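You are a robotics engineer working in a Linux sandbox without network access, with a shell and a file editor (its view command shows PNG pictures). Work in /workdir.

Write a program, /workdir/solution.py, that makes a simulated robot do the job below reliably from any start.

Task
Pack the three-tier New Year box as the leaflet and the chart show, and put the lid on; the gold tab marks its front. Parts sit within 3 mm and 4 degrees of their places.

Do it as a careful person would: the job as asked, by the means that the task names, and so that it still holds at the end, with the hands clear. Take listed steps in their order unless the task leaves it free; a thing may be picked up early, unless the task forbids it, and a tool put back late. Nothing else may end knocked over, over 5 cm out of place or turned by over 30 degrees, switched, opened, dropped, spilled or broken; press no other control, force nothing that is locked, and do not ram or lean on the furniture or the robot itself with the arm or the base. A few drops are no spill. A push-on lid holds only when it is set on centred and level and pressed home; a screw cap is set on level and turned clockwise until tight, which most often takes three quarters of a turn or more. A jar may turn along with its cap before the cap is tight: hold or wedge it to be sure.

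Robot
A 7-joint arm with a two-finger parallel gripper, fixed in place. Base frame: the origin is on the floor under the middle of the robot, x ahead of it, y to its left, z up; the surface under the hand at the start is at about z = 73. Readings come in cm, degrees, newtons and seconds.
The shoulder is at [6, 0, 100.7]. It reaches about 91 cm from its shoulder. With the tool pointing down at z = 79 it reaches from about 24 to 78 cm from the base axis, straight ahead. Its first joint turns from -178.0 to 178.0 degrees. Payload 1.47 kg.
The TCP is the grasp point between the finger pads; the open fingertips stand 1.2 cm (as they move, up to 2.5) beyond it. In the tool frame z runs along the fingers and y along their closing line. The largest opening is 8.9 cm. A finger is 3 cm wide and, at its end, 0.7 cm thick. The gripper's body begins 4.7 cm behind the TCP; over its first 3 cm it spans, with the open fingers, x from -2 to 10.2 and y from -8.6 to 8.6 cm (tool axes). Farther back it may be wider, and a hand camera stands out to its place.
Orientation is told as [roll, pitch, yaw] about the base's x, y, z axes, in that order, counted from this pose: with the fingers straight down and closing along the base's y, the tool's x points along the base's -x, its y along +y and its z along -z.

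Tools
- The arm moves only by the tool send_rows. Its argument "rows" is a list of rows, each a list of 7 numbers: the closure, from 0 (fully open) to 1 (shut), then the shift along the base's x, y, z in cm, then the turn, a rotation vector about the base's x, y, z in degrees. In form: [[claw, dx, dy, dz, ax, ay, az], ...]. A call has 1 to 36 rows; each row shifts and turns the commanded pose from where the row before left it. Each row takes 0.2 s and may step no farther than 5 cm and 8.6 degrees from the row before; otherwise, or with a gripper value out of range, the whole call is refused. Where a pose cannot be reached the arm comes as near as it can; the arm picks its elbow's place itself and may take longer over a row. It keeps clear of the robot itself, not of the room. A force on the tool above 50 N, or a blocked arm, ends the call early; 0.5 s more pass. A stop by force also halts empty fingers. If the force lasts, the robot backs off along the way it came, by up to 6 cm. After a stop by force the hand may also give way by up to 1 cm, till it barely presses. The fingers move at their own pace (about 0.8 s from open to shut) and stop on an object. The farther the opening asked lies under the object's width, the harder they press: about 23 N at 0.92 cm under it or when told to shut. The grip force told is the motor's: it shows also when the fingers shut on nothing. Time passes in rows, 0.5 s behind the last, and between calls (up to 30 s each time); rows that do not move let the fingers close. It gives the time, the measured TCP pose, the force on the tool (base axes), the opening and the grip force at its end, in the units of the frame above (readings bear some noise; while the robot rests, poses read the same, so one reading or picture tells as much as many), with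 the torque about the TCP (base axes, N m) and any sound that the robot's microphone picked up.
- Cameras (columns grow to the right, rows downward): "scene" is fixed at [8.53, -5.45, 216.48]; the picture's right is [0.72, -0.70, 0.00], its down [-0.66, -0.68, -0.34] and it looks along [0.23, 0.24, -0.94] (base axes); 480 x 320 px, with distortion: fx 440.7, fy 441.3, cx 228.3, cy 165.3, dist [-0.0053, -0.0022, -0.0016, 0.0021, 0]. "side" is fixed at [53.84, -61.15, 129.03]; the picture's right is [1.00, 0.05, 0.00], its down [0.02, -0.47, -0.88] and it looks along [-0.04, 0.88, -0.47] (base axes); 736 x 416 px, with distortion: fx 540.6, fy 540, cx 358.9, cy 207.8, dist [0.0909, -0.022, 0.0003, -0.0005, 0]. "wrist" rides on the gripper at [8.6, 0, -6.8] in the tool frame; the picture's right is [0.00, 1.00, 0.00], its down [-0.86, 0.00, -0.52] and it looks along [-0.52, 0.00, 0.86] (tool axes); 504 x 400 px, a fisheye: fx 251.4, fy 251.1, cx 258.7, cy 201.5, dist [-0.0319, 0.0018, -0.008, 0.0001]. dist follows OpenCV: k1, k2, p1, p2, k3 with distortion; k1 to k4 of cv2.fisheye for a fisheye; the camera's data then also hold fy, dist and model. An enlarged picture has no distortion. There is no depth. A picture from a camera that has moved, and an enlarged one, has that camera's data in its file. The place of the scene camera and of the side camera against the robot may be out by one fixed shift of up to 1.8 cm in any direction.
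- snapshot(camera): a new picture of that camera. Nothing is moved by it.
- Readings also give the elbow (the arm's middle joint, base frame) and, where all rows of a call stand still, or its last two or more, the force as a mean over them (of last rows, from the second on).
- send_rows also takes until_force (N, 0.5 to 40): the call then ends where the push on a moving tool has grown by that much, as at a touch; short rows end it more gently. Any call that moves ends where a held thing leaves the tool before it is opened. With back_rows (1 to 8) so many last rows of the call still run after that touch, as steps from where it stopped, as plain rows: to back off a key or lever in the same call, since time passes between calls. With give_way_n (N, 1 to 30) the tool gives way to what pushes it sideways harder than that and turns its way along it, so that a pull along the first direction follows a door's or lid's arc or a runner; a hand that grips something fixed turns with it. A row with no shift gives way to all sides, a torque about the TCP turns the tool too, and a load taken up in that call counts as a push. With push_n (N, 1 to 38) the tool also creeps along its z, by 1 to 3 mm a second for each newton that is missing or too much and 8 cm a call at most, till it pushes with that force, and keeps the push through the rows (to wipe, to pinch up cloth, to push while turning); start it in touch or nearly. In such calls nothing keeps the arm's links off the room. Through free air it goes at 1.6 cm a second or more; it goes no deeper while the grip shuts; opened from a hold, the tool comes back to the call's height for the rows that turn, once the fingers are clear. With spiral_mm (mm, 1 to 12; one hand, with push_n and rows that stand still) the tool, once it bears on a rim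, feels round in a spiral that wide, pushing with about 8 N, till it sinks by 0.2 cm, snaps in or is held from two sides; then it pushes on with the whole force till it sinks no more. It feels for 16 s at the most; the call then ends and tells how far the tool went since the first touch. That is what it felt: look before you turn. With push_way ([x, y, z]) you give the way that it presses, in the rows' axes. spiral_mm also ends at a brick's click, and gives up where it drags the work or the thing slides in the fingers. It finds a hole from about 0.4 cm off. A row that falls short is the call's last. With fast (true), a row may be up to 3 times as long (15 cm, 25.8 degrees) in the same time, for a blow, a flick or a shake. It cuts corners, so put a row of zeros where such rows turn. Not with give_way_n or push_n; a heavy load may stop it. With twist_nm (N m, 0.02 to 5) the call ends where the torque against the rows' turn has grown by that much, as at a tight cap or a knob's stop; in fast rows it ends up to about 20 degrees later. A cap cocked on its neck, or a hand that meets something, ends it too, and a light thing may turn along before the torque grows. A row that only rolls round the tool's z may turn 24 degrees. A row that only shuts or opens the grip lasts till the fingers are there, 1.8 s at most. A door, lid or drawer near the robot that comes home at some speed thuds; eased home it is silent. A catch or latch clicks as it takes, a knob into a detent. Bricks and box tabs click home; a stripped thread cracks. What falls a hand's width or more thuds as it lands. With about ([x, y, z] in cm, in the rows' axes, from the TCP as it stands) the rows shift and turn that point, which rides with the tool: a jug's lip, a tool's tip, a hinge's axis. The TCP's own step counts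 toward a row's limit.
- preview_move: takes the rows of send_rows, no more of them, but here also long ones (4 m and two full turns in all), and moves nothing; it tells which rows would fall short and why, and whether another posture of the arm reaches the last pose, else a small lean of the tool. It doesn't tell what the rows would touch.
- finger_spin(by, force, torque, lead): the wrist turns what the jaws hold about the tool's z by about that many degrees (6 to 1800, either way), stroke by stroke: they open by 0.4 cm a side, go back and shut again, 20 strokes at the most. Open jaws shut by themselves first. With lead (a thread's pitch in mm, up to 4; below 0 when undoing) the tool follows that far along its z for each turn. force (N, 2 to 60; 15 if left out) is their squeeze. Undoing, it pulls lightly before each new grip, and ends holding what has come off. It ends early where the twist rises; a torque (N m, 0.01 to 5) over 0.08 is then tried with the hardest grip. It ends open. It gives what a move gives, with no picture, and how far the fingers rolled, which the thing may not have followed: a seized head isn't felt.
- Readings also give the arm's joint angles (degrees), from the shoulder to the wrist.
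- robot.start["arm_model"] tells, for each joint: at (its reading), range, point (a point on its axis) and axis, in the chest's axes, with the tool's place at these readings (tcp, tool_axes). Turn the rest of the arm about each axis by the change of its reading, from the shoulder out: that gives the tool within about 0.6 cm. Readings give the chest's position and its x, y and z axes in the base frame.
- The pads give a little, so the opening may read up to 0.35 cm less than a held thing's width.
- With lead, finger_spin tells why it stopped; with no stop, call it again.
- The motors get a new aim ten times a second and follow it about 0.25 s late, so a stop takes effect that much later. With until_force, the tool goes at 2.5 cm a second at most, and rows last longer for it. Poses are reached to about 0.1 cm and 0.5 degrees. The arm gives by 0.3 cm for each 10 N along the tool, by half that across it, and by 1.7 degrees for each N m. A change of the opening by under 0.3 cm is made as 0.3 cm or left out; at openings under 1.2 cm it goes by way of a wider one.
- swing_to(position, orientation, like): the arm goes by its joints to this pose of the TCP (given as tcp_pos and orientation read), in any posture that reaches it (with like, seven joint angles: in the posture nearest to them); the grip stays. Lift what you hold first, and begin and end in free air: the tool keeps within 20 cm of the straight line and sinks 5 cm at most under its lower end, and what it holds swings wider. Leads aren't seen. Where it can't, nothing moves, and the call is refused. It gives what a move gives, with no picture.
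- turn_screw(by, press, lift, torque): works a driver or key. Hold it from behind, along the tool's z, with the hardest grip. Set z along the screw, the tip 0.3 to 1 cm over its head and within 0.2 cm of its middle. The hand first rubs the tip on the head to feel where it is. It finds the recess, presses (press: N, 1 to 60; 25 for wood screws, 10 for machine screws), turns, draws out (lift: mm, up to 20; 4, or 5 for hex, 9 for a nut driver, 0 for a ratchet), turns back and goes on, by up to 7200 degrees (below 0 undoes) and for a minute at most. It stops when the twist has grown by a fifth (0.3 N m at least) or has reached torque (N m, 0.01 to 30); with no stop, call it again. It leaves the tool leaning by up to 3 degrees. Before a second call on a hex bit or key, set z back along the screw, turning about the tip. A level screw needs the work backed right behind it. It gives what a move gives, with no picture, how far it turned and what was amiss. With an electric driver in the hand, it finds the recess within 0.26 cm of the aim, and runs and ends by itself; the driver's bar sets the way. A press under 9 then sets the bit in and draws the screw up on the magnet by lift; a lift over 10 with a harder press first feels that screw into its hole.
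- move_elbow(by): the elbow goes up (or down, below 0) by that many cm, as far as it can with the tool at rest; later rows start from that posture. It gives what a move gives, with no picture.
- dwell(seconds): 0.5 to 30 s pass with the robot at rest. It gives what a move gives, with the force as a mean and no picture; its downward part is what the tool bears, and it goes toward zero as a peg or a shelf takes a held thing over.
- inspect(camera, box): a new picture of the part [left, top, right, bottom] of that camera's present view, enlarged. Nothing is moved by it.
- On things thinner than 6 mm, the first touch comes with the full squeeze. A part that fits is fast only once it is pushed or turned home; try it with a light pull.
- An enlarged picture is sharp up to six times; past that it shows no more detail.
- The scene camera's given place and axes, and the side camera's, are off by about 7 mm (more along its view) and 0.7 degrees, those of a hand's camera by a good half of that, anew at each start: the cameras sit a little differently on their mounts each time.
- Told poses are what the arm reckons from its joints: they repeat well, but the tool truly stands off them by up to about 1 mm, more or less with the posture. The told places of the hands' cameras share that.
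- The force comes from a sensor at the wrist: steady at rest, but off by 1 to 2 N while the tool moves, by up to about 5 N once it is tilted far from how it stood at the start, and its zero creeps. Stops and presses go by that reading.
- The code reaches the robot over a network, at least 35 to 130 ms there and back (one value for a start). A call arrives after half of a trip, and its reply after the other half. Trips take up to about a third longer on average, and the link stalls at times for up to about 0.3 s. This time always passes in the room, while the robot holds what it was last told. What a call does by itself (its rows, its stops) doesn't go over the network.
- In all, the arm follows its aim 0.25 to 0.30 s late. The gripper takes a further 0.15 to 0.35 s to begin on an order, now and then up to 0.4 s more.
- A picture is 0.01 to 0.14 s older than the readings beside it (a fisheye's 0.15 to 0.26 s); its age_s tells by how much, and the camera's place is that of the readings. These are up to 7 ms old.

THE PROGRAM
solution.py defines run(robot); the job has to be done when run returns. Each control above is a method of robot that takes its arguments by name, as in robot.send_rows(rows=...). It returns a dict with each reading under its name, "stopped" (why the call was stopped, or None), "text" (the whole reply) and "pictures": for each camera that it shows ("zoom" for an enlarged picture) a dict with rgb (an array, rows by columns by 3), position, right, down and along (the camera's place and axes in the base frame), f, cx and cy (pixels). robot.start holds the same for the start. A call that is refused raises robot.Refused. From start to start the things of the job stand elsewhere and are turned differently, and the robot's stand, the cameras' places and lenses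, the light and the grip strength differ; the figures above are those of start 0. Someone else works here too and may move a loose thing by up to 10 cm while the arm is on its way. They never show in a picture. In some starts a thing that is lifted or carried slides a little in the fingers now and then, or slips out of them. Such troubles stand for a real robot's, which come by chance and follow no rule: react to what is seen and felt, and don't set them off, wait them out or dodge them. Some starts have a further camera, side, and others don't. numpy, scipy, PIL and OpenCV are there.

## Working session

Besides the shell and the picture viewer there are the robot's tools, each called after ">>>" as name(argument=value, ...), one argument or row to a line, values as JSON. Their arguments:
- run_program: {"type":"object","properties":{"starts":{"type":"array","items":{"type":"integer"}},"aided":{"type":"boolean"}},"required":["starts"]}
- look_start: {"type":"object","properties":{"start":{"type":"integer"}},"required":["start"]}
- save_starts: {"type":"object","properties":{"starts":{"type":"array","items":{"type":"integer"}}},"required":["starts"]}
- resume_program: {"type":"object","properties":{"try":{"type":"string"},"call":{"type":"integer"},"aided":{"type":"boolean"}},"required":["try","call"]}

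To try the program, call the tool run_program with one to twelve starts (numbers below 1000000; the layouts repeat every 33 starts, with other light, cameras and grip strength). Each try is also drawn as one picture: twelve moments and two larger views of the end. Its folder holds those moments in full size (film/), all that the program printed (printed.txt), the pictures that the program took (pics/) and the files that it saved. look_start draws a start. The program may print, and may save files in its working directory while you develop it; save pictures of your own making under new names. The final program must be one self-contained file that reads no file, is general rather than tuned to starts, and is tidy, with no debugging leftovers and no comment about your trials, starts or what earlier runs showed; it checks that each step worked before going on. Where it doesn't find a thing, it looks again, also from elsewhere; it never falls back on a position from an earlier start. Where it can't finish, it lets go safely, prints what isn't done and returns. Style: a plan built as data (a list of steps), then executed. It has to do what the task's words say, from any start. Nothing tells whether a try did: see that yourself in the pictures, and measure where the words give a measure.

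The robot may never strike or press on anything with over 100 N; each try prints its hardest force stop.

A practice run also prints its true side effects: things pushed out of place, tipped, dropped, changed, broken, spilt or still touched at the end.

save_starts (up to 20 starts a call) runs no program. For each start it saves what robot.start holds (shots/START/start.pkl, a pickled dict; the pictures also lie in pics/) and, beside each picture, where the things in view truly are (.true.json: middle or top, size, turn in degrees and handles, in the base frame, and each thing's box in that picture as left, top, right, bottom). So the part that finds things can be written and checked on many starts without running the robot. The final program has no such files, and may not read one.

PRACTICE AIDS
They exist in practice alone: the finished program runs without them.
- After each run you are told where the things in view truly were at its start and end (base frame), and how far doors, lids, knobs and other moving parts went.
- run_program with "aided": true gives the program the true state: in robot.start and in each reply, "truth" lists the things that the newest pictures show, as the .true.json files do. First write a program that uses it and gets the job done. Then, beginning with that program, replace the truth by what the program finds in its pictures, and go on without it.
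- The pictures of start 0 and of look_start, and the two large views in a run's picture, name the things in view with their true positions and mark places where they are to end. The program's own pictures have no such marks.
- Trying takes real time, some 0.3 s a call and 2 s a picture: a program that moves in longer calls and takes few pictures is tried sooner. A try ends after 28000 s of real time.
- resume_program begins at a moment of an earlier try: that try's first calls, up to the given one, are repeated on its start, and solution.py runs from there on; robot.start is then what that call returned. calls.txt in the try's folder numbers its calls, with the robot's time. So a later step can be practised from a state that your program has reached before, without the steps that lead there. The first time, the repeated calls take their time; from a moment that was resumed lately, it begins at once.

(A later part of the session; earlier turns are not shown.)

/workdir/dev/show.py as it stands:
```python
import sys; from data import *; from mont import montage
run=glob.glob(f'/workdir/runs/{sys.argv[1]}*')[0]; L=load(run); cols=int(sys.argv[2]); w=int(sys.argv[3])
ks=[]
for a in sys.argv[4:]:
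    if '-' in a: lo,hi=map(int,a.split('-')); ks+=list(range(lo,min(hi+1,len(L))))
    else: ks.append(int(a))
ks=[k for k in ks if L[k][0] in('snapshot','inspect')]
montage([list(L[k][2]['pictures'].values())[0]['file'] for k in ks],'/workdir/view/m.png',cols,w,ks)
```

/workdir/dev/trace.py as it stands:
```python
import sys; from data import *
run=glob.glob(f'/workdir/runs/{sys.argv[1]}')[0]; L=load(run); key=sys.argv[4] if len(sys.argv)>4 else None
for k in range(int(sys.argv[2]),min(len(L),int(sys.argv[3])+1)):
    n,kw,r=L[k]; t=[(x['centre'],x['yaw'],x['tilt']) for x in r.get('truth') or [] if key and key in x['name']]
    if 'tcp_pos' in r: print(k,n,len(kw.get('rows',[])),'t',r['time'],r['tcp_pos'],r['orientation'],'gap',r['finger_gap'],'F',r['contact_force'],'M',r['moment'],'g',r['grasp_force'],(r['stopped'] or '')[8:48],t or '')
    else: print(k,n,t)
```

```bash
cd /workdir; grep -v '^$' runs/015_start9/printed.txt | cut -c1-190 | sed -n '1,400p'
```

```text
   [43] calibrate 0.98 [-0.44  0.14  0.34 -0.14  0.14 -0.2 ] [49.76  0.35 80.  ] 5.4
   [45] measure Tier : at [35.88 22.62 78.87] yaw -1.7 tilt 0.2 d [-0.23 -0.23  0.07] sup 1.00
   [47] measure Tier : at [54.97 21.17 78.78] yaw 2.2 tilt 0.2 d [-0.14 -0.18 -0.02] sup 1.00
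   [51] measure Lid : at [57.37 39.15 74.04] yaw 3.9 tilt 0.5 d [-0.   -0.2  -0.11] sup 1.00
   [53] measure Rack : at [36.31 40.69 77.4 ] yaw -85.4 tilt 0.0 d [-0.34 -0.03  0.  ] sup 0.96
   [55] measure Tray : at [ 46.28 -47.1   75.48] yaw 8.0 tilt 13.5 d [-0.32  0.08 -0.72] sup 0.97
   [57] measure Cup : at [ 54.98 -30.24  76.33] yaw 0.2 tilt 6.8 d [-0.13 -0.09  0.23] sup 0.92
       [('salmon roe', 0.11), ('carrot', 0.55)]
   [59] measure Cup : at [ 30.72 -40.04  75.47] yaw 0.0 tilt 3.1 d [-0.39 -0.14 -0.63] sup 0.81
       [('fish cake', 0.03), ('taro', 0.74)]
   [61] measure Cup : at [ 41.29 -15.89  76.45] yaw 0.0 tilt 2.9 d [-0.07  0.01  0.35] sup 0.89
       [('egg roll', 0.11), ('carrot', 0.83)]
   [63] measure Cup : at [ 58.61 -22.03  76.37] yaw -0.0 tilt 3.2 d [-0.   -0.13  0.27] sup 0.82
       [('kelp roll', 0.11), ('black bean', 0.69)]
   [65] measure Cup : at [ 29.97 -12.67  75.49] yaw 0.0 tilt 0.9 d [-0.39  0.23 -0.61] sup 0.82
       [('black bean', 0.09), ('kelp roll', 0.69)]
   [67] measure Cup : at [ 47.03 -32.82  76.43] yaw 0.6 tilt 7.1 d [-0.08  0.08  0.33] sup 0.88
       [('chestnut', 0.21), ('green bean', 0.97)]
   [69] measure Cup : at [ 64.22 -38.87  75.61] yaw 0.3 tilt 3.1 d [-0.14 -0.22 -0.49] sup 0.84
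       [('green bean', 0.12), ('chestnut', 0.76)]
   [71] measure Cup : at [ 29.61 -28.78  75.4 ] yaw 0.0 tilt 1.3 d [-0.25  0.12 -0.7 ] sup 0.90
       [('taro', 0.08), ('lotus root', 0.65)]
   [73] measure Cup : at [64.54 -7.64 75.37] yaw 0.0 tilt 3.3 d [-0.32  0.01 -0.73] sup 0.85
       [('carrot', 0.09), ('salmon roe', 0.52)]
   [75] measure Cup : at [33.75 -3.   75.42] yaw -0.0 tilt 1.1 d [-0.36 -0.1  -0.68] sup 0.81
       [('lotus root', 0.07), ('taro', 0.56)]
done: find the parts
   [77] refine Divider first lower divider: at [43.84 41.21 77.46] yaw 94.5 tilt 0.0 d [-0.09 -0.05  0.06] sup 1.00
   [78] lower f4.0: 0.08 over; side [0.02 0.02] [0.   0.   0.12] F [-0.2 -0.4  0.3] M [ 0.06 -0.03  0.01] roll -48 
   [82] see_held first lower divider: at [49.74  0.46 84.84] yaw 5.50 d [0.01 0.   0.09] [-0.   -0.03  0.08] sup 0.94
   [82] see_box bottom tier: at [49.76  0.4  80.02] yaw -174.62 d [ 0.   -0.05  0.02] [0.   0.   0.02] sup 0.95
   [84] lower f3.0: 0.67 over; side [0.09 0.  ] [-0.1  -0.37 -0.12] F [-0.7 -0.3  1.2] M [ 0.04 -0.11  0.01] roll -5 STOP
   [85] lower f6.0: 0.79 over; side [-0.01 -0.01] [-0.   0.1  0. ] F [-1.  -0.6  1.9] M [ 0.05 -0.15 -0.02] roll -5 STOP
   [89] see_box bottom tier: at [49.73  0.39 80.03] yaw -174.66 d [0.03 0.   0.03] [ 0.    0.   -0.04] sup 0.96
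   [90] refine Divider first lower divider: at [49.73  0.4  78.79] yaw 5.5 tilt 0.0 d [-0.    0.01  0.17] sup 0.99
first lower divider: off [-0.    0.01  0.17] turn [0.  0.  0.2] support 0.99
done: bottom tier: divider from left to right
   [92] refine CrossDivider first crossing divider: at [34.86 40.51 77.48] yaw 94.6 tilt 0.0 d [-0.06 -0.04  0.08] sup 1.00
   [93] lower f4.0: 0.01 over; side [ 0.04 -0.04] [ 0.3  -0.1   0.07] F [-0.5 -0.2  0.5] M [ 0.02 -0.08  0.  ] roll -42 
   [97] see_held first crossing divider: at [49.74  0.31 84.91] yaw -84.45 d [ 0.   -0.02  0.09] [ 0.   -0.03  0.18] sup 0.97
   [97] see_box bottom tier: at [49.77  0.4  80.02] yaw -174.55 d [-0.04 -0.    0.02] [0.   0.   0.11] sup 1.00
   [99] lower f3.0: 2.21 over; side [0.06 0.04] [-0.3   0.13 -0.11] F [-0.3 -0.1  0.3] M [ 0.03 -0.09 -0.02] roll 88 STOP
first crossing divider: stopped 1.81 high
   [102] see_held first crossing divider: at [49.8   0.38 84.85] yaw -84.36 d [ 0.01 -0.    0.01] [ 0.   -0.    0.09] sup 1.00
   [102] see_box bottom tier: at [49.76  0.39 80.03] yaw -174.51 d [0.01 0.01 0.03] [0.   0.   0.04] sup 1.00
   [104] lower f3.0: 0.65 over; side [-0.    0.01] [ 0.3  -0.07  0.25] F [-0.4 -0.2  0.7] M [ 0.04 -0.07 -0.01] roll 88 STOP
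   [105] lower f6.0: 0.80 over; side [ 0.01 -0.05] [0. 0. 0.] F [-0.6 -0.5  0.9] M [ 0.07 -0.05  0.01] roll 88 STOP
   [109] see_box bottom tier: at [49.76  0.33 80.02] yaw -174.58 d [0.01 0.05 0.02] [ 0.    0.   -0.07] sup 1.00
   [110] refine CrossDivider first crossing divider: at [49.79  0.15 79.08] yaw -84.8 tilt 0.0 d [0.18 0.01 0.45] sup 1.00
first crossing divider: off [0.18 0.01 0.45] turn [ 0.   0.  -0.2] support 1.00
done: bottom tier: divider from front to back
   [116] measure Cup taro: at [ 29.7  -28.77  75.77] yaw -0.0 tilt 2.0 d [ 0.1  -0.    0.38] sup 0.75
   [118] refine Cup taro: at [ 29.58 -28.74  75.62] yaw -45.0 tilt 0.0 d [-0.11 -0.06 -0.15] sup 0.73
   [119] lower f4.0: 0.07 over; side [0.05 0.01] [-0.2  -0.2  -0.21] F [-0.5 -0.1  0.5] M [ 0.01 -0.05  0.02] roll -6 
   [123] see_box bottom tier: at [49.72  0.29 79.97] yaw -174.43 d [ 0.04  0.04 -0.03] [0.   0.   0.15] sup 1.00
   [125] lower f3.0: 0.51 over; side [-0.   -0.08] [-0.    0.2  -0.12] F [-0.3  0.1  0.9] M [ 0.03 -0.06  0.  ] roll 36 STOP
   [129] see_box bottom tier: at [49.79  0.3  80.01] yaw -174.48 d [-0.07 -0.01  0.01] [ 0.    0.   -0.04] sup 1.00
   [130] refine Cup taro: at [53.88 -3.05 77.74] yaw -39.5 tilt 0.0 d [0.01 0.01 0.08] sup 0.86
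taro: off [0.01 0.01 0.08] turn [0. 0. 0.] support 0.86
done: bottom tier: taro
   [134] measure Cup carrot: at [64.53 -7.6  75.76] yaw 0.0 tilt 2.1 d [0.01 0.02 0.39] sup 0.70
   [136] refine Cup carrot: at [64.43 -7.55 75.62] yaw -45.0 tilt 0.0 d [-0.11 -0.04 -0.13] sup 0.73
   [137] lower f4.0: 0.01 over; side [0.04 0.04] [0.1  0.   0.22] F [-0.3 -0.1  0.4] M [ 0.02 -0.04 -0.01] roll 38 
   [141] see_box bottom tier: at [49.72  0.32 80.04] yaw -174.48 d [ 0.07 -0.03  0.04] [0. 0. 0.] sup 1.00
   [143] lower f3.0: 0.43 over; side [0.01 0.01] [ 0.1   0.1  -0.29] F [0.  0.  0.8] M [-0.01 -0.02  0.01] roll 34 STOP
   [147] see_box bottom tier: at [49.71  0.38 80.05] yaw -174.53 d [-0.   -0.06  0.05] [ 0.    0.   -0.05] sup 1.00
   [148] refine Cup carrot: at [46.43 -3.76 77.73] yaw -39.5 tilt 0.0 d [ 0.1  -0.01  0.03] sup 0.87
carrot: off [ 0.1  -0.01  0.03] turn [0. 0. 0.] support 0.87
done: bottom tier: carrot
   [152] measure Cup lotus root: at [33.72 -2.92 75.6 ] yaw -0.0 tilt 0.7 d [-0.03  0.07  0.18] sup 0.68
   [154] refine Cup lotus root: at [33.74 -2.95 75.63] yaw -0.0 tilt 0.0 d [ 0.02 -0.02  0.03] sup 0.66
   [155] lower f4.0: -0.02 over; side [-0.03 -0.03] [-0.1  0.1  0.1] F [-0.1  0.2  0.5] M [-0.02 -0.02  0.  ] roll -6 
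   [159] see_box bottom tier: at [49.75  0.3  79.94] yaw -174.56 d [-0.03  0.09 -0.06] [ 0.    0.   -0.03] sup 0.99
   [161] lower f3.0: 0.56 over; side [0.06 0.05] [-0.2  -0.3   0.04] F [-0.5  0.   0.8] M [-0.01 -0.04  0.  ] roll 45 STOP
   [165] see_box bottom tier: at [49.83  0.37 80.03] yaw -174.63 d [-0.09 -0.06  0.03] [ 0.    0.   -0.06] sup 1.00
   [166] refine Cup lotus root: at [53.09  4.36 77.72] yaw -39.6 tilt 0.0 d [-0.04 -0.12  0.03] sup 0.83
lotus root: off [-0.04 -0.12  0.03] turn [0. 0. 0.] support 0.83
done: bottom tier: lotus root
   [170] measure Cup kelp roll: at [ 58.58 -22.08  76.71] yaw -0.0 tilt 2.0 d [-0.03 -0.03  0.35] sup 0.66
   [172] refine Cup kelp roll: at [ 58.48 -21.99  76.63] yaw -30.0 tilt 0.0 d [-0.13  0.03 -0.08] sup 0.65
   [173] lower f4.0: -0.01 over; side [0.02 0.04] [0.3  0.1  0.08] F [-0.4  0.1  0.3] M [-0.02 -0.06  0.01] roll 7 
   [177] see_box bottom tier: at [49.76  0.37 80.02] yaw -174.42 d [ 0.07 -0.01  0.02] [0.   0.   0.21] sup 1.00
   [179] lower f3.0: 0.47 over; side [0.1  0.02] [ 0.  -0.1 -0.1] F [-0.6  0.1  0.8] M [-0.03 -0.06  0.  ] roll 45 STOP
   [183] see_box bottom tier: at [49.76  0.4  80.05] yaw -174.48 d [-0.01 -0.04  0.05] [ 0.    0.   -0.07] sup 1.00
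   [184] refine Cup kelp roll: at [45.76  3.62 77.75] yaw -39.5 tilt 0.0 d [ 0.14 -0.06  0.04] sup 0.83
kelp roll: off [ 0.14 -0.06  0.04] turn [ 0.  0. -0.] support 0.83
done: bottom tier: kelp roll
   [188] measure Tray prawn tray: at [ 46.25 -47.09  75.52] yaw 7.8 tilt 14.0 d [-0.03  0.03  0.04] sup 0.95
   [190] refine Tray prawn tray: at [ 46.36 -47.12  75.61] yaw 7.9 tilt 14.0 d [ 0.11 -0.02  0.09] sup 0.82
   [191] lower f4.0: -0.03 over; side [0.   0.02] [ 0.29  0.08 -0.26] F [-0.8  0.2  0.5] M [-0.06 -0.11 -0.02] roll -58 
prawn tray: the fingers did not get hold of the prawn tray
   [198] measure Tray prawn tray: at [ 46.26 -47.08  75.53] yaw 8.0 tilt 14.1 d [-0.1   0.03 -0.08] sup 0.87
   [200] refine Tray prawn tray: at [ 46.3  -47.12  75.53] yaw 8.1 tilt 14.1 d [ 0.04 -0.04  0.01] sup 0.90
   [201] lower f4.0: -0.01 over; side [ 0.05 -0.03] [-0.05 -0.29 -0.24] F [-0.7  0.3  0.5] M [-0.07 -0.1  -0.01] roll -58 
   [205] lower f3.0: 1.65 over; side [0.01 0.05] [-0.25 -0.03 -0.15] F [-0.2  0.2 -0.2] M [-0.02 -0.1  -0.02] roll -59 STOP
   [211] measure Cup chestnut: at [ 47.06 -32.83  76.73] yaw 0.0 tilt 2.3 d [0.02 0.02 0.3 ] sup 0.80
   [217] measure Cup salmon roe: at [ 55.01 -30.18  76.75] yaw 0.0 tilt 1.8 d [-0.    0.09  0.42] sup 0.88
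done: make room round the box
   [219] refine Tier middle tier: at [35.8  22.64 78.83] yaw -1.6 tilt 0.4 d [-0.08  0.02 -0.04] sup 0.99
   [220] lower f4.0: 0.02 over; side [-0.04  0.01] [ 0.34 -0.13 -0.14] F [-0.6  0.3 -0.1] M [-0.05 -0.09  0.  ] roll 29 
   [224] see_held middle tier: at [46.41  0.08 86.96] yaw 5.70 d [-0.09  0.   -0.07] [-0.62  0.1   0.34] sup 0.98
   [224] see_box bottom tier: at [49.72  0.31 80.05] yaw -174.50 d [0.05 0.09 0.05] [ 0.    0.   -0.02] sup 1.00
   [226] lower f3.0: 0.86 over; side [0.04 0.09] [-0.05  0.03 -0.1 ] F [-0.6  0.4 -2.2] M [-0.21 -0.11  0.  ] roll -15 STOP
middle tier: stopped 0.46 high
   [229] see_held middle tier: at [46.41 -0.03 87.09] yaw 5.65 d [-0.01 -0.    0.03] [-0.3   0.07  0.05] sup 0.98
   [229] see_box bottom tier: at [49.7   0.31 80.06] yaw -174.56 d [0.02 0.   0.06] [ 0.    0.   -0.06] sup 0.98
   [231] lower f3.0: 0.45 over; side [0.02 0.01] [ 0.05 -0.14 -0.21] F [-0.7  0.3 -1.8] M [-0.2  -0.11  0.01] roll -14 STOP
   [232] lower f6.0: 0.81 over; side [0.02 0.01] [-0. -0.  0.] F [-0.6  0.4 -1.7] M [-0.2  -0.09  0.  ] roll -15 STOP
   [236] refine Tier middle tier: at [49.79  0.33 85.21] yaw 5.6 tilt 0.5 d [ 0.09  0.01 -0.05] sup 0.99
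middle tier: off [ 0.09  0.01 -0.05] turn [ 0.1 -0.5  0.2] support 0.99
done: middle tier on
   [238] refine Divider second lower divider: at [40.8  41.01 77.47] yaw 94.5 tilt 0.0 d [-0.04 -0.    0.07] sup 1.00
   [239] lower f4.0: 0.00 over; side [-0.04 -0.03] [-0.1  -0.    0.01] F [-0.6  0.5  0.1] M [-0.07 -0.08  0.  ] roll -46 
   [243] see_held second lower divider: at [49.79  0.4  90.17] yaw 6.01 d [-0.03  0.    0.11] [-0.   -0.03  0.09] sup 0.91
   [243] see_box middle tier: at [49.77  0.35 85.26] yaw -174.30 d [ 0.01 -0.02  0.06] [0.   0.   0.11] sup 0.97
   [245] lower f3.0: 0.62 over; side [ 0.11 -0.02] [-0.3  -0.27  0.2 ] F [-0.6  0.3  0.3] M [-0.04 -0.15 -0.01] roll -5 STOP
   [246] lower f6.0: 0.81 over; side [0.01 0.01] [ 0.3 -0.1 -0. ] F [-1.2  0.3  1.1] M [-0.06 -0.17 -0.01] roll -5 STOP
   [250] see_box middle tier: at [49.82  0.35 85.2 ] yaw -174.49 d [-0.05  0.    0.  ] [ 0.    0.   -0.19] sup 0.99
   [251] refine Divider second lower divider: at [49.79  0.38 83.96] yaw 5.5 tilt 0.0 d [-0.02  0.02  0.16] sup 1.00
second lower divider: off [-0.02  0.02  0.16] turn [-0.  0.  0.] support 1.00
done: middle tier: divider from left to right
   [253] refine CrossDivider second crossing divider: at [31.79 40.3  77.46] yaw 94.5 tilt 0.0 d [-0.03  0.03  0.06] sup 1.00
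   [254] lower f4.0: 0.06 over; side [-0.01  0.1 ] [ 0.2  -0.   -0.27] F [-0.5  0.1  0. ] M [-0.02 -0.07  0.  ] roll -39 
   [258] see_held second crossing divider: at [49.77  0.36 90.01] yaw -84.25 d [-0.02  0.01  0.07] [-0.   -0.03  0.42] sup 0.97
   [258] see_box middle tier: at [49.84  0.35 85.24] yaw -174.46 d [-0.02  0.01  0.04] [0.   0.   0.03] sup 1.00
   [260] lower f3.0: 0.61 over; side [ 0.02 -0.02] [ 0.   -0.27  0.3 ] F [-0.5  0.1  0.8] M [-0.09 -0.06 -0.01] roll 88 STOP
   [261] lower f6.0: 0.80 over; side [-0.08  0.05] [ 0. -0. -0.] F [-0.9  0.2  1.2] M [-0.12 -0.08 -0.04] roll 88 STOP
   [265] see_box middle tier: at [49.82  0.32 85.23] yaw -174.48 d [0.03 0.02 0.03] [ 0.    0.   -0.03] sup 1.00
   [266] refine CrossDivider second crossing divider: at [49.77  0.39 84.  ] yaw -84.6 tilt 0.0 d [-0.07 -0.04  0.17] sup 1.00
second crossing divider: off [-0.07 -0.04  0.17] turn [ 0.   0.  -0.1] support 1.00
done: middle tier: divider from front to back
   [270] measure Cup black bean: at [ 30.05 -12.67  75.74] yaw -0.0 tilt 1.7 d [ 0.09 -0.01  0.25] sup 0.79
   [272] refine Cup black bean: at [ 29.99 -12.58  75.6 ] yaw -30.0 tilt 0.0 d [-0.1   0.05 -0.15] sup 0.79
   [273] lower f4.0: -0.07 over; side [-0.01 -0.01] [ 0.1  -0.1  -0.01] F [-0.5  0.3 -0.1] M [-0.05 -0.08 -0.01] roll 2 
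   [277] see_box middle tier: at [49.76  0.27 85.16] yaw -174.41 d [ 0.06  0.04 -0.04] [0.   0.   0.07] sup 1.00
   [279] lower f3.0: 0.49 over; side [ 0.05 -0.04] [-0.2  0.1 -0.4] F [-0.3  0.3  0.5] M [-0.03 -0.04  0.  ] roll 36 STOP
   [283] see_box middle tier: at [49.84  0.29 85.22] yaw -174.38 d [-0.09 -0.    0.02] [0.   0.   0.03] sup 1.00
   [284] refine Cup black bean: at [53.91 -3.07 82.94] yaw -39.4 tilt 0.0 d [-0.01 -0.02  0.08] sup 0.89
black bean: off [-0.01 -0.02  0.08] turn [ 0.  0. -0.] support 0.89
done: middle tier: black beans
   [288] measure Cup chestnut: at [ 47.07 -32.82  76.76] yaw 0.0 tilt 2.2 d [0.01 0.02 0.03] sup 0.82
   [290] refine Cup chestnut: at [ 46.99 -32.78  76.61] yaw -45.0 tilt 0.0 d [-0.09 -0.03 -0.15] sup 0.82
   [291] lower f4.0: -0.15 over; side [ 0.02 -0.03] [0.1  0.3  0.21] F [-0.5  0.1 -0.1] M [-0.02 -0.07  0.01] roll 6 
   [295] see_box middle tier: at [49.79  0.32 85.2 ] yaw -174.46 d [ 0.05 -0.04  0.  ] [ 0.    0.   -0.09] sup 1.00
   [297] lower f3.0: 0.48 over; side [0.07 0.06] [-0.1   0.    0.13] F [-0.3  0.   0.2] M [-0.02 -0.06  0.  ] roll 34 STOP
   [301] see_box middle tier: at [49.79  0.32 85.26] yaw -174.42 d [0.   0.   0.06] [0.   0.   0.05] sup 1.00
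   [302] refine Cup chestnut: at [46.47 -3.86 82.92] yaw -39.4 tilt 0.0 d [ 0.09 -0.07  0.01] sup 0.86
chestnut: off [ 0.09 -0.07  0.01] turn [0. 0. 0.] support 0.86
done: middle tier: chestnuts
   [306] measure Cup green bean: at [ 64.13 -38.88  75.7 ] yaw 0.0 tilt 1.8 d [-0.09 -0.01  0.09] sup 0.80
   [308] refine Cup green bean: at [ 64.1  -38.79  75.55] yaw -60.0 tilt 0.0 d [-0.09  0.02 -0.15] sup 0.78
   [309] lower f4.0: 0.08 over; side [0.04 0.04] [0.2  0.1  0.01] F [-0.6  0.1  0. ] M [-0.01 -0.09  0.  ] roll 26 
   [313] see_box middle tier: at [49.81  0.27 85.16] yaw -174.43 d [-0.01  0.06 -0.04] [ 0.    0.   -0.02] sup 0.98
   [315] lower f3.0: 0.45 over; side [-0.02 -0.08] [-0.2   0.3   0.06] F [-0.6 -0.1  0.4] M [ 0.02 -0.06  0.  ] roll 45 STOP
   [319] see_box middle tier: at [49.87  0.29 85.2 ] yaw -174.46 d [-0.06 -0.02  0.  ] [ 0.    0.   -0.03] sup 0.99
   [320] refine Cup green bean: at [53.25  4.35 82.92] yaw -39.5 tilt 0.0 d [0.03 0.   0.07] sup 0.90
green bean: off [0.03 0.   0.07] turn [0. 0. 0.] support 0.90
done: middle tier: green beans
   [324] measure Cup salmon roe: at [ 55.09 -30.15  76.77] yaw -0.0 tilt 2.1 d [0.07 0.03 0.02] sup 0.88
   [326] refine Cup salmon roe: at [ 54.97 -30.17  76.62] yaw -30.0 tilt 0.0 d [-0.09 -0.08 -0.15] sup 0.88
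   [327] lower f4.0: 0.08 over; side [-0.04  0.01] [ 0.1  -0.   -0.01] F [-0.3  0.   0. ] M [ 0.   -0.05  0.  ] roll -2 
   [331] see_box middle tier: at [49.83  0.31 85.2 ] yaw -174.29 d [ 0.04 -0.02  0.  ] [0.   0.   0.17] sup 0.99
   [333] lower f3.0: 0.48 over; side [-0.06 -0.04] [0.5  0.3  0.01] F [-0.5 -0.2  0.5] M [ 0.03 -0.06  0.  ] roll 45 STOP
   [337] see_box middle tier: at [49.82  0.34 85.26] yaw -174.39 d [ 0.   -0.03  0.06] [ 0.    0.   -0.09] sup 1.00
   [338] refine Cup salmon roe: at [45.77  3.72 82.96] yaw -39.4 tilt 0.0 d [-0.01  0.05  0.04] sup 0.93
salmon roe: off [-0.01  0.05  0.04] turn [0. 0. 0.] support 0.93
done: middle tier: salmon roe
   [340] refine Tier top tier: at [55.01 21.16 78.77] yaw 2.4 tilt 0.5 d [ 0.04 -0.02 -0.01] sup 0.94
   [341] lower f4.0: 0.06 over; side [0.06 0.12] [ 0.31  0.06 -0.05] F [-0.4 -0.1 -0.1] M [ 0.02 -0.07  0.  ] roll 28 
   [345] see_held top tier: at [46.55  0.03 92.17] yaw 5.82 d [ 0.02  0.   -0.16] [1.44 0.37 0.18] sup 0.99
   [345] see_box middle tier: at [49.82  0.38 85.24] yaw -174.44 d [-0.   -0.05  0.04] [ 0.    0.   -0.05] sup 1.00
   [347] lower f3.0: 0.40 over; side [-0.03  0.04] [ 0.14 -0.14  0.25] F [-0.4 -0.1 -2.1] M [ 0.16 -0.04  0.  ] roll 5 STOP
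   [348] lower f6.0: 0.79 over; side [0.03 0.02] [ 0. -0.  0.] F [-0.7 -0.3 -1.5] M [ 0.16 -0.07  0.01] roll 5 STOP
   [352] refine Tier top tier: at [49.81  0.35 90.43] yaw 5.4 tilt 0.6 d [-0.01 -0.03 -0.01] sup 1.00
top tier: off [-0.01 -0.03 -0.01] turn [ 0.5 -0.4 -0.2] support 1.00
done: top tier on
   [354] refine Divider third lower divider: at [37.8  40.74 77.46] yaw 94.6 tilt 0.0 d [-0.07  0.01  0.06] sup 1.00
   [355] lower f4.0: 0.01 over; side [-0.02  0.04] [ 0.    0.2  -0.24] F [-0.5  0.1  0. ] M [ 0.   -0.06  0.  ] roll -43 
   [359] see_held third lower divider: at [49.79  0.32 95.39] yaw 5.80 d [ 0.   -0.01  0.1 ] [-0.   -0.02  0.04] sup 1.00
   [359] see_box top tier: at [49.79  0.39 90.41] yaw -174.58 d [ 0.02 -0.05  0.01] [0.   0.   0.04] sup 0.94
   [361] lower f3.0: 0.63 over; side [ 0.05 -0.01] [-0.3  -0.18  0.12] F [-0.3 -0.2  0.5] M [ 0.03 -0.1   0.  ] roll -5 STOP
   [362] lower f6.0: 0.80 over; side [0.03 0.01] [-0. -0.  0.] F [-0.5 -0.3  0.4] M [ 0.04 -0.07  0.01] roll -5 STOP
   [366] see_box top tier: at [49.82  0.37 90.43] yaw -174.67 d [-0.03  0.03  0.03] [ 0.    0.   -0.09] sup 0.99
   [367] refine Divider third lower divider: at [50.01  0.39 89.38] yaw 5.4 tilt 0.0 d [0.19 0.   0.35] sup 1.00
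third lower divider: off [0.19 0.   0.35] turn [ 0. -0.  0.] support 1.00
done: top tier: divider from left to right
   [369] refine ShortDivider short divider: at [28.84 40.25 77.45] yaw -85.4 tilt 0.0 d [-0.17  0.02  0.05] sup 1.00
   [370] lower f4.0: -0.07 over; side [0.02 0.06] [-0.1   0.   -0.33] F [-0.3 -0.2  0.1] M [ 0.04 -0.05  0.  ] roll -35 
   [374] see_held short divider: at [49.49  3.52 95.28] yaw -84.88 d [-0.02 -0.03  0.04] [0.   0.01 0.06] sup 0.53
   [374] see_box top tier: at [49.82  0.32 90.41] yaw -174.68 d [0.   0.05 0.01] [ 0.    0.   -0.01] sup 1.00
   [376] lower f3.0: 0.58 over; side [-0.   -0.01] [0.2  0.21 0.19] F [-0.7  0.1  0.3] M [ 0.01 -0.07  0.  ] roll -92 STOP
   [377] lower f6.0: 0.80 over; side [-0.    0.05] [-0.  0.  0.] F [-0.8  0.   0.4] M [ 0.   -0.08  0.  ] roll -92 STOP
   [381] see_box top tier: at [49.78  0.37 90.38] yaw -174.63 d [ 0.04 -0.06 -0.02] [0.   0.   0.06] sup 1.00
   [382] refine ShortDivider short divider: at [49.57  3.45 89.12] yaw -84.3 tilt 0.0 d [0.11 0.08 0.13] sup 1.00
short divider: off [0.11 0.08 0.13] turn [0.  0.  0.3] support 1.00
done: top tier: short divider in the front half
   [388] measure Tray prawn tray: at [ 47.59 -22.54  76.04] yaw 30.7 tilt 1.2 d [ 0.05 -0.02 -0.11] sup 0.74
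   [390] refine Tray prawn tray: at [ 47.51 -22.59  76.  ] yaw 30.6 tilt 0.0 d [-0.1   0.   -0.04] sup 0.96
   [391] lower f4.0: 0.07 over; side [0.01 0.06] [-0.04 -0.2  -0.16] F [-0.6 -0.4  0. ] M [ 0.08 -0.08 -0.02] roll -64 
   [395] see_held prawn tray: at [51.17 -3.28 95.5 ] yaw 5.52 d [-0.05  0.01  0.01] [ 0.   -0.6   0.38] sup 0.99
   [395] see_box top tier: at [49.75  0.22 90.4 ] yaw -174.71 d [0.04 0.15 0.  ] [ 0.    0.   -0.08] sup 1.00
   [397] lower f3.0: 0.67 over; side [ 0.01 -0.02] [-0.23 -0.1   0.2 ] F [-0.5 -0.2 -1. ] M [ 0.01 -0.04  0.01] roll -10 STOP
   [401] see_box top tier: at [49.8   0.38 90.43] yaw -174.62 d [-0.06 -0.15  0.03] [0.   0.   0.08] sup 0.98
   [402] refine Tray prawn tray: at [50.7  -3.42 87.61] yaw 5.4 tilt 0.0 d [ 0.54 -0.14  0.18] sup 0.89
prawn tray: off [ 0.54 -0.14  0.18] turn [0.  0.  0.1] support 0.89
done: top tier: prawns
   [406] measure Cup fish cake: at [ 30.78 -40.06  75.75] yaw 0.0 tilt 1.9 d [ 0.06 -0.04  0.27] sup 0.78
   [408] refine Cup fish cake: at [ 30.67 -39.98  75.57] yaw -60.0 tilt 0.0 d [-0.12 -0.05 -0.18] sup 0.81
   [409] lower f4.0: 0.07 over; side [0.01 0.07] [-0.1   0.1  -0.09] F [-0.3 -0.3  0.1] M [ 0.06 -0.04  0.01] roll 2 
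   [413] see_box top tier: at [49.83  0.31 90.36] yaw -174.65 d [-0.03  0.07 -0.04] [ 0.    0.   -0.03] sup 0.99
   [415] lower f3.0: 0.46 over; side [-0.02 -0.06] [-0.3   0.1   0.24] F [-0.4 -0.3  0.5] M [ 0.04 -0.01  0.01] roll 45 STOP
   [419] see_box top tier: at [49.91  0.36 90.43] yaw -174.61 d [-0.08 -0.05  0.03] [0.   0.   0.04] sup 1.00
   [420] refine Cup fish cake: at [53.26  4.39 88.12] yaw -39.6 tilt 0.0 d [ 0.02 -0.03  0.04] sup 0.85
fish cake: off [ 0.02 -0.03  0.04] turn [-0.  0. -0.] support 0.85
done: top tier: fish cake
   [424] measure Cup egg roll: at [ 41.32 -15.87  76.76] yaw 0.0 tilt 2.1 d [0.03 0.01 0.31] sup 0.81
   [426] refine Cup egg roll: at [ 41.26 -15.82  76.64] yaw -45.0 tilt 0.0 d [-0.08 -0.01 -0.12] sup 0.83
   [427] lower f4.0: 0.05 over; side [ 0.01 -0.01] [ 0.1  -0.1   0.21] F [-0.4 -0.2  0.2] M [ 0.05 -0.06  0.01] roll 21 
   [431] see_box top tier: at [49.83  0.37 90.43] yaw -174.44 d [ 0.08 -0.01  0.03] [0.   0.   0.17] sup 1.00
   [433] lower f3.0: 0.49 over; side [-0.01 -0.11] [-0.3   0.4   0.24] F [-0.7 -0.5  0.6] M [ 0.07 -0.08  0.02] roll 45 STOP
   [437] see_box top tier: at [49.84  0.4  90.43] yaw -174.54 d [-0.02 -0.03  0.03] [ 0.   0.  -0.1] sup 1.00
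   [438] refine Cup egg roll: at [45.83  3.71 88.14] yaw -39.5 tilt 0.0 d [0.07 0.   0.06] sup 0.90
egg roll: off [0.07 0.   0.06] turn [-0.  0.  0.] support 0.90
done: top tier: egg roll
   [440] refine Lid lid: at [57.35 39.17 74.2 ] yaw 4.0 tilt 0.0 d [-0.02  0.02  0.17] sup 0.82
   [441] lower f4.0: -0.09 over; side [ 0.01 -0.05] [0.13 0.42 0.1 ] F [-0.4 -0.3 -0.1] M [ 0.07 -0.07  0.02] roll 33 
   [445] see_held lid: at [46.64  0.13 92.81] yaw 5.42 d [-0.01  0.02  0.  ] [ 0.06 -0.27 -0.18] sup 0.81
   [445] see_box top tier: at [49.8   0.37 90.45] yaw -174.61 d [0.05 0.03 0.05] [ 0.    0.   -0.06] sup 1.00
   [447] lower f3.0: 0.45 over; side [0.03 0.02] [ 0.03  0.15 -0.03] F [-0.4 -0.3 -1.7] M [ 0.06 -0.06  0.02] roll -5 STOP
   [448] lower f12.0: 0.77 over; side [0.04 0.  ] [-0.2 -0.2  0. ] F [-0.6 -0.2  0.3] M [ 0.06 -0.04 -0.01] roll -5 STOP
   [452] refine Lid lid: at [49.84  0.4  90.99] yaw 5.5 tilt 0.2 d [ 0.04  0.03 -0.01] sup 0.88
lid: off [ 0.04  0.03 -0.01] turn [ 0.1 -0.2  0.1] support 0.88
done: lid on
real time 889 s, cpu 39 s, 455 calls
```

View /workdir/runs/015_start9/film.png

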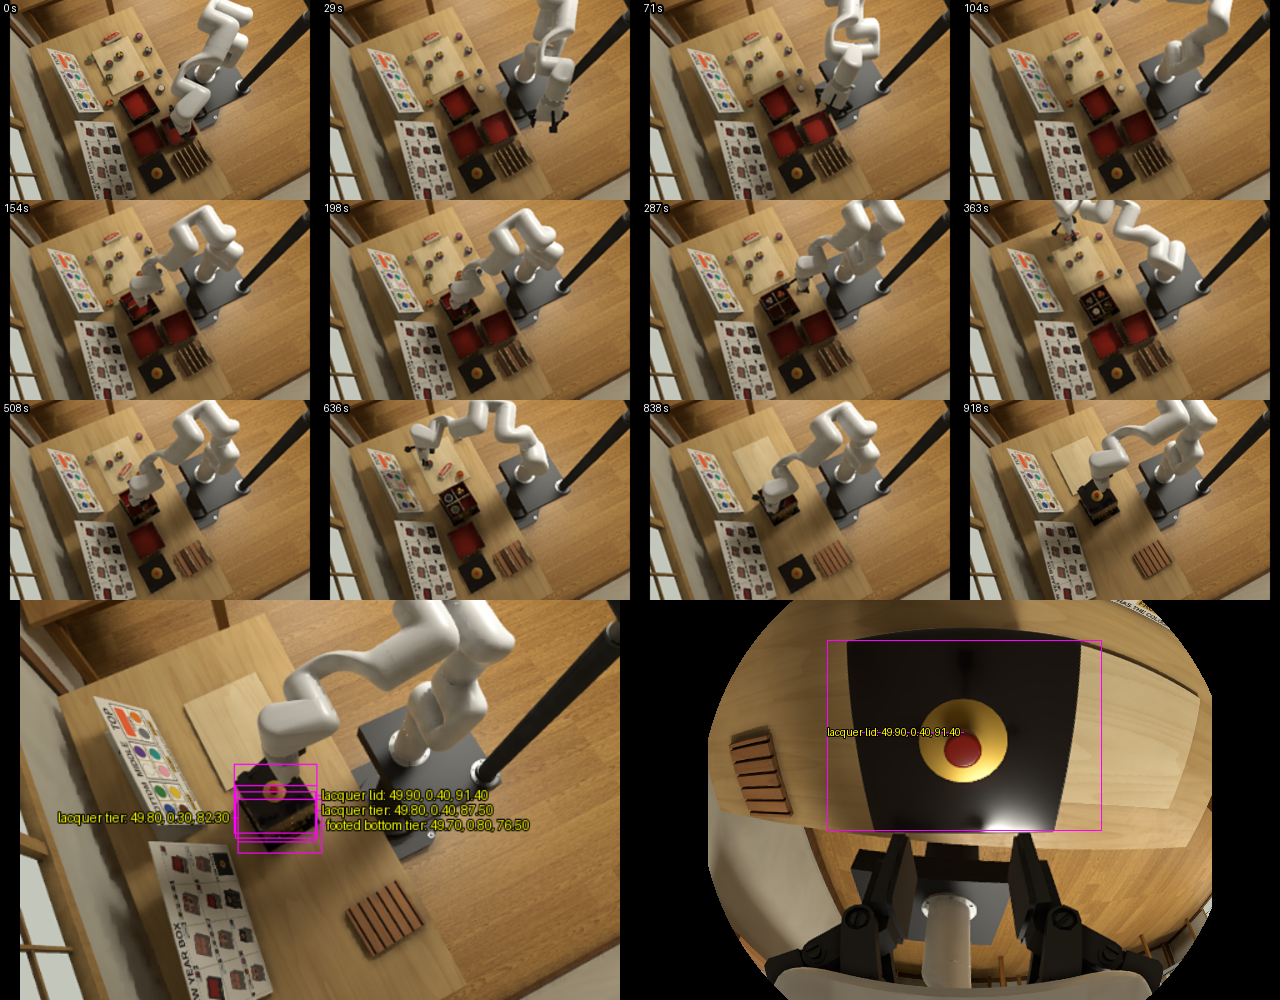

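```bash
cd /workdir; grep -v '^$' runs/015_start1/printed.txt | cut -c1-200 | grep -v "Cup\|cup\|\[('" | sed -n '1,400p' | awk '/third lower divider: off/{p=1} p||/stopped|prawn|: the|: there/' | head -80; cd dev; python3 trace.py 015_start9 191 193; python3 trace.py 015_start9 201 206
```

```text
third lower divider: off [0.17 0.03 0.41] turn [-0.  -0.   0.1] support 1.00
done: top tier: divider from left to right
   [337] refine ShortDivider short divider: at [33.87 41.34 77.39] yaw -89.3 tilt 0.0 d [ 0.14 -0.01 -0.01] sup 0.85
   [338] lower f4.0: 0.00 over; side [ 0.07 -0.02] [-0.1   0.2   0.16] F [-1.  -0.2  0. ] M [ 0.04 -0.16 -0.01] roll 147 
   [342] see_held short divider: at [49.15  0.6  95.01] yaw 3.92 d [ 0.41 -0.03 -0.1 ] [-0.    0.04 -0.04] sup 0.73
   [342] see_box top tier: at [51.93  0.9  90.44] yaw -86.09 d [-0.03 -0.04  0.04] [0. 0. 0.] sup 0.94
   [344] lower f3.0: 5.26 over; side [0.04 0.  ] [ 0.1  -0.14 -0.01] F [-1.  -0.3  0.6] M [ 0.04 -0.14 -0.01] roll -3 STOP
short divider: stopped 4.86 high
   [347] see_held short divider: at [48.8   0.64 95.43] yaw 3.92 d [0.03 0.01 0.11] [-0.   -0.01  0.  ] sup 0.73
   [347] see_box top tier: at [51.93  0.91 90.44] yaw -86.10 d [-0.01  0.    0.04] [ 0.    0.   -0.01] sup 0.99
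   [349] lower f3.0: 5.36 over; side [-0.  0.] [ 0.1  -0.13 -0.03] F [-0.9  0.   0.5] M [ 0.   -0.11 -0.01] roll -3 STOP
short divider: stopped 4.96 high
   [352] see_held short divider: at [48.75  0.7  95.31] yaw 3.92 d [ 0.03 -0.    0.09] [ 0.   -0.01 -0.01] sup 0.73
   [352] see_box top tier: at [51.94  0.89 90.42] yaw -86.06 d [0.02 0.01 0.02] [0.   0.   0.04] sup 0.90
   [354] lower f3.0: 5.46 over; side [-0.    0.01] [ 0.1  -0.12  0.02] F [-0.9  0.   0.5] M [ 0.   -0.11  0.  ] roll -3 STOP
short divider: stopped 5.06 high
   [357] see_held short divider: at [48.75  0.68 95.3 ] yaw 3.92 d [ 0.02 -0.    0.07] [-0.   -0.01  0.  ] sup 0.73
   [357] see_box top tier: at [51.96  0.9  90.44] yaw -86.08 d [-0.01  0.02  0.04] [ 0.    0.   -0.02] sup 0.97
   [359] lower f3.0: 5.51 over; side [0.04 0.04] [-0.4   0.18  0.  ] F [-1.1  0.1  0.9] M [-0.01 -0.13 -0.01] roll -3 STOP
short divider: stopped 5.11 high
short divider: the short divider does not go in
   [362] lower f3.0: 0.67 over; side [ 0.03 -0.04] [-0.2   0.18  0.27] F [-1.1  0.2  0.2] M [-0.01 -0.17  0.  ] roll 147 STOP
   [366] refine ShortDivider short divider: at [33.88 41.73 77.58] yaw -89.5 tilt 0.3 d [-0.28 -0.03  0.  ] sup 0.85
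   [367] lower f4.0: -0.06 over; side [-0.04 -0.01] [ 0.5   0.12 -0.32] F [-0.7  0.   0. ] M [ 0.01 -0.11 -0.01] roll 147 
   [371] see_held short divider: at [49.04  0.69 95.15] yaw 3.72 d [ 0.26  0.01 -0.09] [-0.    0.03  0.04] sup 0.67
   [371] see_box top tier: at [51.9   0.93 90.44] yaw -86.08 d [-0.04 -0.05  0.04] [ 0.  0. -0.] sup 0.95
   [373] lower f3.0: 5.44 over; side [ 0.08 -0.  ] [-0.2  -0.24  0.2 ] F [-1.3  0.1  0.4] M [-0.01 -0.16 -0.01] roll -3 STOP
short divider: stopped 5.04 high
   [376] see_held short divider: at [48.75  0.67 95.28] yaw 3.77 d [0.02 0.01 0.05] [-0.   -0.    0.05] sup 0.70
   [376] see_box top tier: at [51.97  0.9  90.42] yaw -86.06 d [0.03 0.07 0.02] [0.   0.   0.02] sup 0.97
   [378] lower f3.0: 5.51 over; side [ 0.02 -0.1 ] [-0.    0.26  0.18] F [-0.9  0.3  0.3] M [-0.03 -0.11 -0.01] roll -3 STOP
short divider: stopped 5.11 high
   [381] see_held short divider: at [48.77  0.71 95.28] yaw 3.80 d [ 0.   -0.01  0.05] [ 0.   -0.01  0.03] sup 0.70
   [381] see_box top tier: at [51.95  0.92 90.42] yaw -86.04 d [-0.02 -0.02  0.02] [0.   0.   0.02] sup 0.97
   [383] lower f3.0: 5.53 over; side [ 0.06 -0.03] [-0.2  -0.24  0.16] F [-0.9  0.3  0.4] M [-0.05 -0.11 -0.01] roll -3 STOP
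short divider: stopped 5.13 high
   [386] see_held short divider: at [48.73  0.67 95.24] yaw 3.82 d [ 0.01 -0.    0.03] [ 0.   -0.    0.02] sup 0.70
   [386] see_box top tier: at [51.94  0.91 90.43] yaw -86.09 d [ 0.   -0.01  0.03] [ 0.    0.   -0.05] sup 0.98
   [388] lower f3.0: 5.55 over; side [ 0.04 -0.01] [-0.2  -0.24 -0.41] F [-1.4  0.   0.4] M [ 0.   -0.17 -0.02] roll -3 STOP
short divider: stopped 5.15 high
short divider: the short divider does not go in
   [391] lower f3.0: 1.53 over; side [ 0.02 -0.07] [ 0.1  -0.11  0.4 ] F [-0.7  0.  -0.1] M [-0.02 -0.1  -0.01] roll 147 STOP
   [395] refine ShortDivider short divider: at [33.76 41.64 78.38] yaw -89.4 tilt 0.1 d [-0.2  -0.19 -0.23] sup 0.98
   [396] lower f4.0: 0.10 over; side [-0.01  0.  ] [ 0.2  -0.16 -0.07] F [-1.1 -0.2  0.3] M [ 0.03 -0.18 -0.01] roll 147 
   [400] see_held short divider: at [49.04  0.71 94.89] yaw 3.80 d [ 0.3   0.01 -0.28] [0.   0.05 0.06] sup 0.77
   [400] see_box top tier: at [51.92  0.87 90.38] yaw -86.14 d [ 0.04 -0.02 -0.02] [ 0.    0.   -0.05] sup 0.99
   [402] lower f3.0: 6.14 over; side [ 0.04 -0.05] [ 0.3   0.31 -0.34] F [-1.  -0.2  0.6] M [ 0.03 -0.12 -0.01] roll -3 STOP
short divider: stopped 5.74 high
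   [405] see_held short divider: at [48.78  0.66 95.16] yaw 3.74 d [-0.02 -0.02 -0.07] [-0.    0.01  0.04] sup 0.77
   [405] see_box top tier: at [51.98  0.88 90.41] yaw -86.11 d [-0.    0.06  0.01] [0.   0.   0.03] sup 1.00
   [407] lower f3.0: 5.97 over; side [-0.07 -0.02] [ 0.1  -0.1  -0.35] F [-0.7  0.3 -0.2] M [-0.03 -0.11 -0.01] roll -3 STOP
short divider: stopped 5.57 high
   [410] see_held short divider: at [48.72  0.65 95.07] yaw 3.76 d [-0.02  0.   -0.08] [-0.    0.01  0.02] sup 0.77
   [410] see_box top tier: at [51.96  0.88 90.45] yaw -86.06 d [-0.   -0.02  0.05] [0.   0.   0.05] sup 1.00
   [412] lower f3.0: 5.87 over; side [-0.08 -0.  ] [ 0.1  -0.11 -0.31] F [-1.   0.   0.6] M [ 0.01 -0.13 -0.01] roll -3 STOP
short divider: stopped 5.47 high
   [415] see_held short divider: at [48.63  0.62 95.16] yaw 3.78 d [-0.01  0.   -0.06] [-0.    0.01  0.03] sup 0.77
   [415] see_box top tier: at [51.96  0.9  90.44] yaw -86.04 d [-0.02  0.    0.04] [0.   0.   0.02] sup 0.99
   [417] lower f3.0: 5.81 over; side [-0.02 -0.02] [-0.3   0.18 -0.32] F [-0.7 -0.3  0.3] M [ 0.06 -0.12 -0.01] roll -3 STOP
short divider: stopped 5.41 high
short divider: the short divider does not go in
   [420] lower f3.0: 0.76 over; side [-0.05 -0.06] [-0.2   0.12  0.13] F [-0.5 -0.4  0.8] M [ 0.01 -0.08 -0.01] roll 147 STOP
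   [422] heard: thud
   [424] refine ShortDivider short divider: at [34.24 41.33 78.79] yaw -89.4 tilt 0.4 d [ 0.16  0.24 -0.07] sup 0.44
short divider: the short divider is not where it was
Stopped: not found: short divider. Not done: top tier: short divider in the front half; top tier: prawns; top tier: fish cake; top tier: egg roll; lid on
real time 968 s, cpu 34 s, 509 calls
191 send_rows 17 t 363.4 [46.37, -47.42, 76.75] [-14.2, 1.9, -171.9] gap 7.03 F [-0.8, 0.2, 0.5] M [-0.06, -0.11, -0.02] g 0.0  
192 send_rows 1 t 364.8 [46.37, -47.42, 76.77] [-14.2, 1.9, -171.9] gap 4.65 F [-0.6, 0.1, 0.8] M [-0.05, -0.08, -0.02] g 23.5  
193 send_rows 1 t 366.0 [46.37, -47.42, 76.77] [-14.2, 1.9, -172.0] gap 5.24 F [-0.7, 0.2, 0.5] M [-0.06, -0.09, -0.02] g 0.1  
201 send_rows 17 t 380.7 [46.37, -47.37, 76.69] [-14.0, 0.5, -171.6] gap 6.97 F [-0.7, 0.3, 0.5] M [-0.07, -0.1, -0.01] g 0.0  
202 send_rows 1 t 382.1 [46.36, -47.36, 76.69] [-14.0, 0.5, -171.7] gap 4.59 F [-0.8, 0.3, 0.5] M [-0.06, -0.09, -0.03] g 22.2  
203 send_rows 7 t 384.1 [46.37, -47.39, 81.23] [-14.0, 0.5, -171.7] gap 4.59 F [-0.8, 0.3, -1.0] M [-0.08, -0.1, -0.03] g 22.5  
204 send_rows 17 t 388.1 [47.56, -22.48, 80.67] [0.0, 0.0, -149.7] gap 4.59 F [-0.5, 0.3, -1.1] M [-0.05, -0.07, 0.01] g 22.0  
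205 send_rows 27 t 392.6 [47.57, -22.52, 77.34] [0.3, -0.3, -149.7] gap 4.59 F [-0.2, 0.2, -0.2] M [-0.02, -0.1, -0.02] g 21.5 in row 20: the force on the tool changed 
206 send_rows 1 t 394.0 [47.57, -22.52, 77.35] [0.3, -0.3, -149.7] gap 5.57 F [-0.4, 0.3, 0.2] M [-0.05, -0.06, 0.0] g 0.0  
```

```bash
cd /workdir/dev; python3 show.py 015_start1 3 500 337 342 395; cp ../view/m.png ../view/m1.png; python3 show.py 015_start9 3 500 369 374 382 390 395 402; python3 -c "
import cv2,numpy as np
cv2.imwrite('/workdir/view/m.png',np.vstack([cv2.imread('/workdir/view/m1.png'),cv2.imread('/workdir/view/m.png')]))"; grep -v '^$' ../runs/015_start1/printed.txt | grep ": off\|stopped" | head -30
```

```text
first lower divider: off [ 0.17 -0.03  0.44] turn [0.  0.  0.4] support 1.00
first crossing divider: off [ 0.34 -0.01  0.23] turn [0.  0.  0.3] support 0.93
taro: off [-0.07 -0.05  0.09] turn [0. 0. 0.] support 0.87
carrot: off [-0.13 -0.04  0.07] turn [ 0.  0. -0.] support 0.86
lotus root: off [-0.02 -0.07  0.01] turn [ 0.  0. -0.] support 0.83
kelp roll: off [ 0.03 -0.03  0.05] turn [0. 0. 0.] support 0.78
middle tier: off [ 0.1  -0.04  0.  ] turn [ 0.4 -0.4 -0.1] support 1.00
second lower divider: off [ 0.19 -0.05  0.42] turn [-0.   0.   0.2] support 1.00
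second crossing divider: off [ 0.24 -0.03  0.38] turn [ 0.  -0.   0.2] support 1.00
black bean: off [-0.06  0.01  0.06] turn [0. 0. 0.] support 0.87
chestnut: off [-0.   -0.15  0.05] turn [-0.  0. -0.] support 0.87
green bean: off [ 0.02 -0.12  0.08] turn [0. 0. 0.] support 0.87
salmon roe: off [0.06 0.03 0.01] turn [0. 0. 0.] support 0.91
top tier: off [0.11 0.06 0.01] turn [ 0.  -0.4  0.4] support 0.97
third lower divider: off [0.17 0.03 0.41] turn [-0.  -0.   0.1] support 1.00
short divider: stopped 4.86 high
short divider: stopped 4.96 high
short divider: stopped 5.06 high
short divider: stopped 5.11 high
short divider: stopped 5.04 high
short divider: stopped 5.11 high
short divider: stopped 5.13 high
short divider: stopped 5.15 high
short divider: stopped 5.74 high
short divider: stopped 5.57 high
short divider: stopped 5.47 high
short divider: stopped 5.41 high
```

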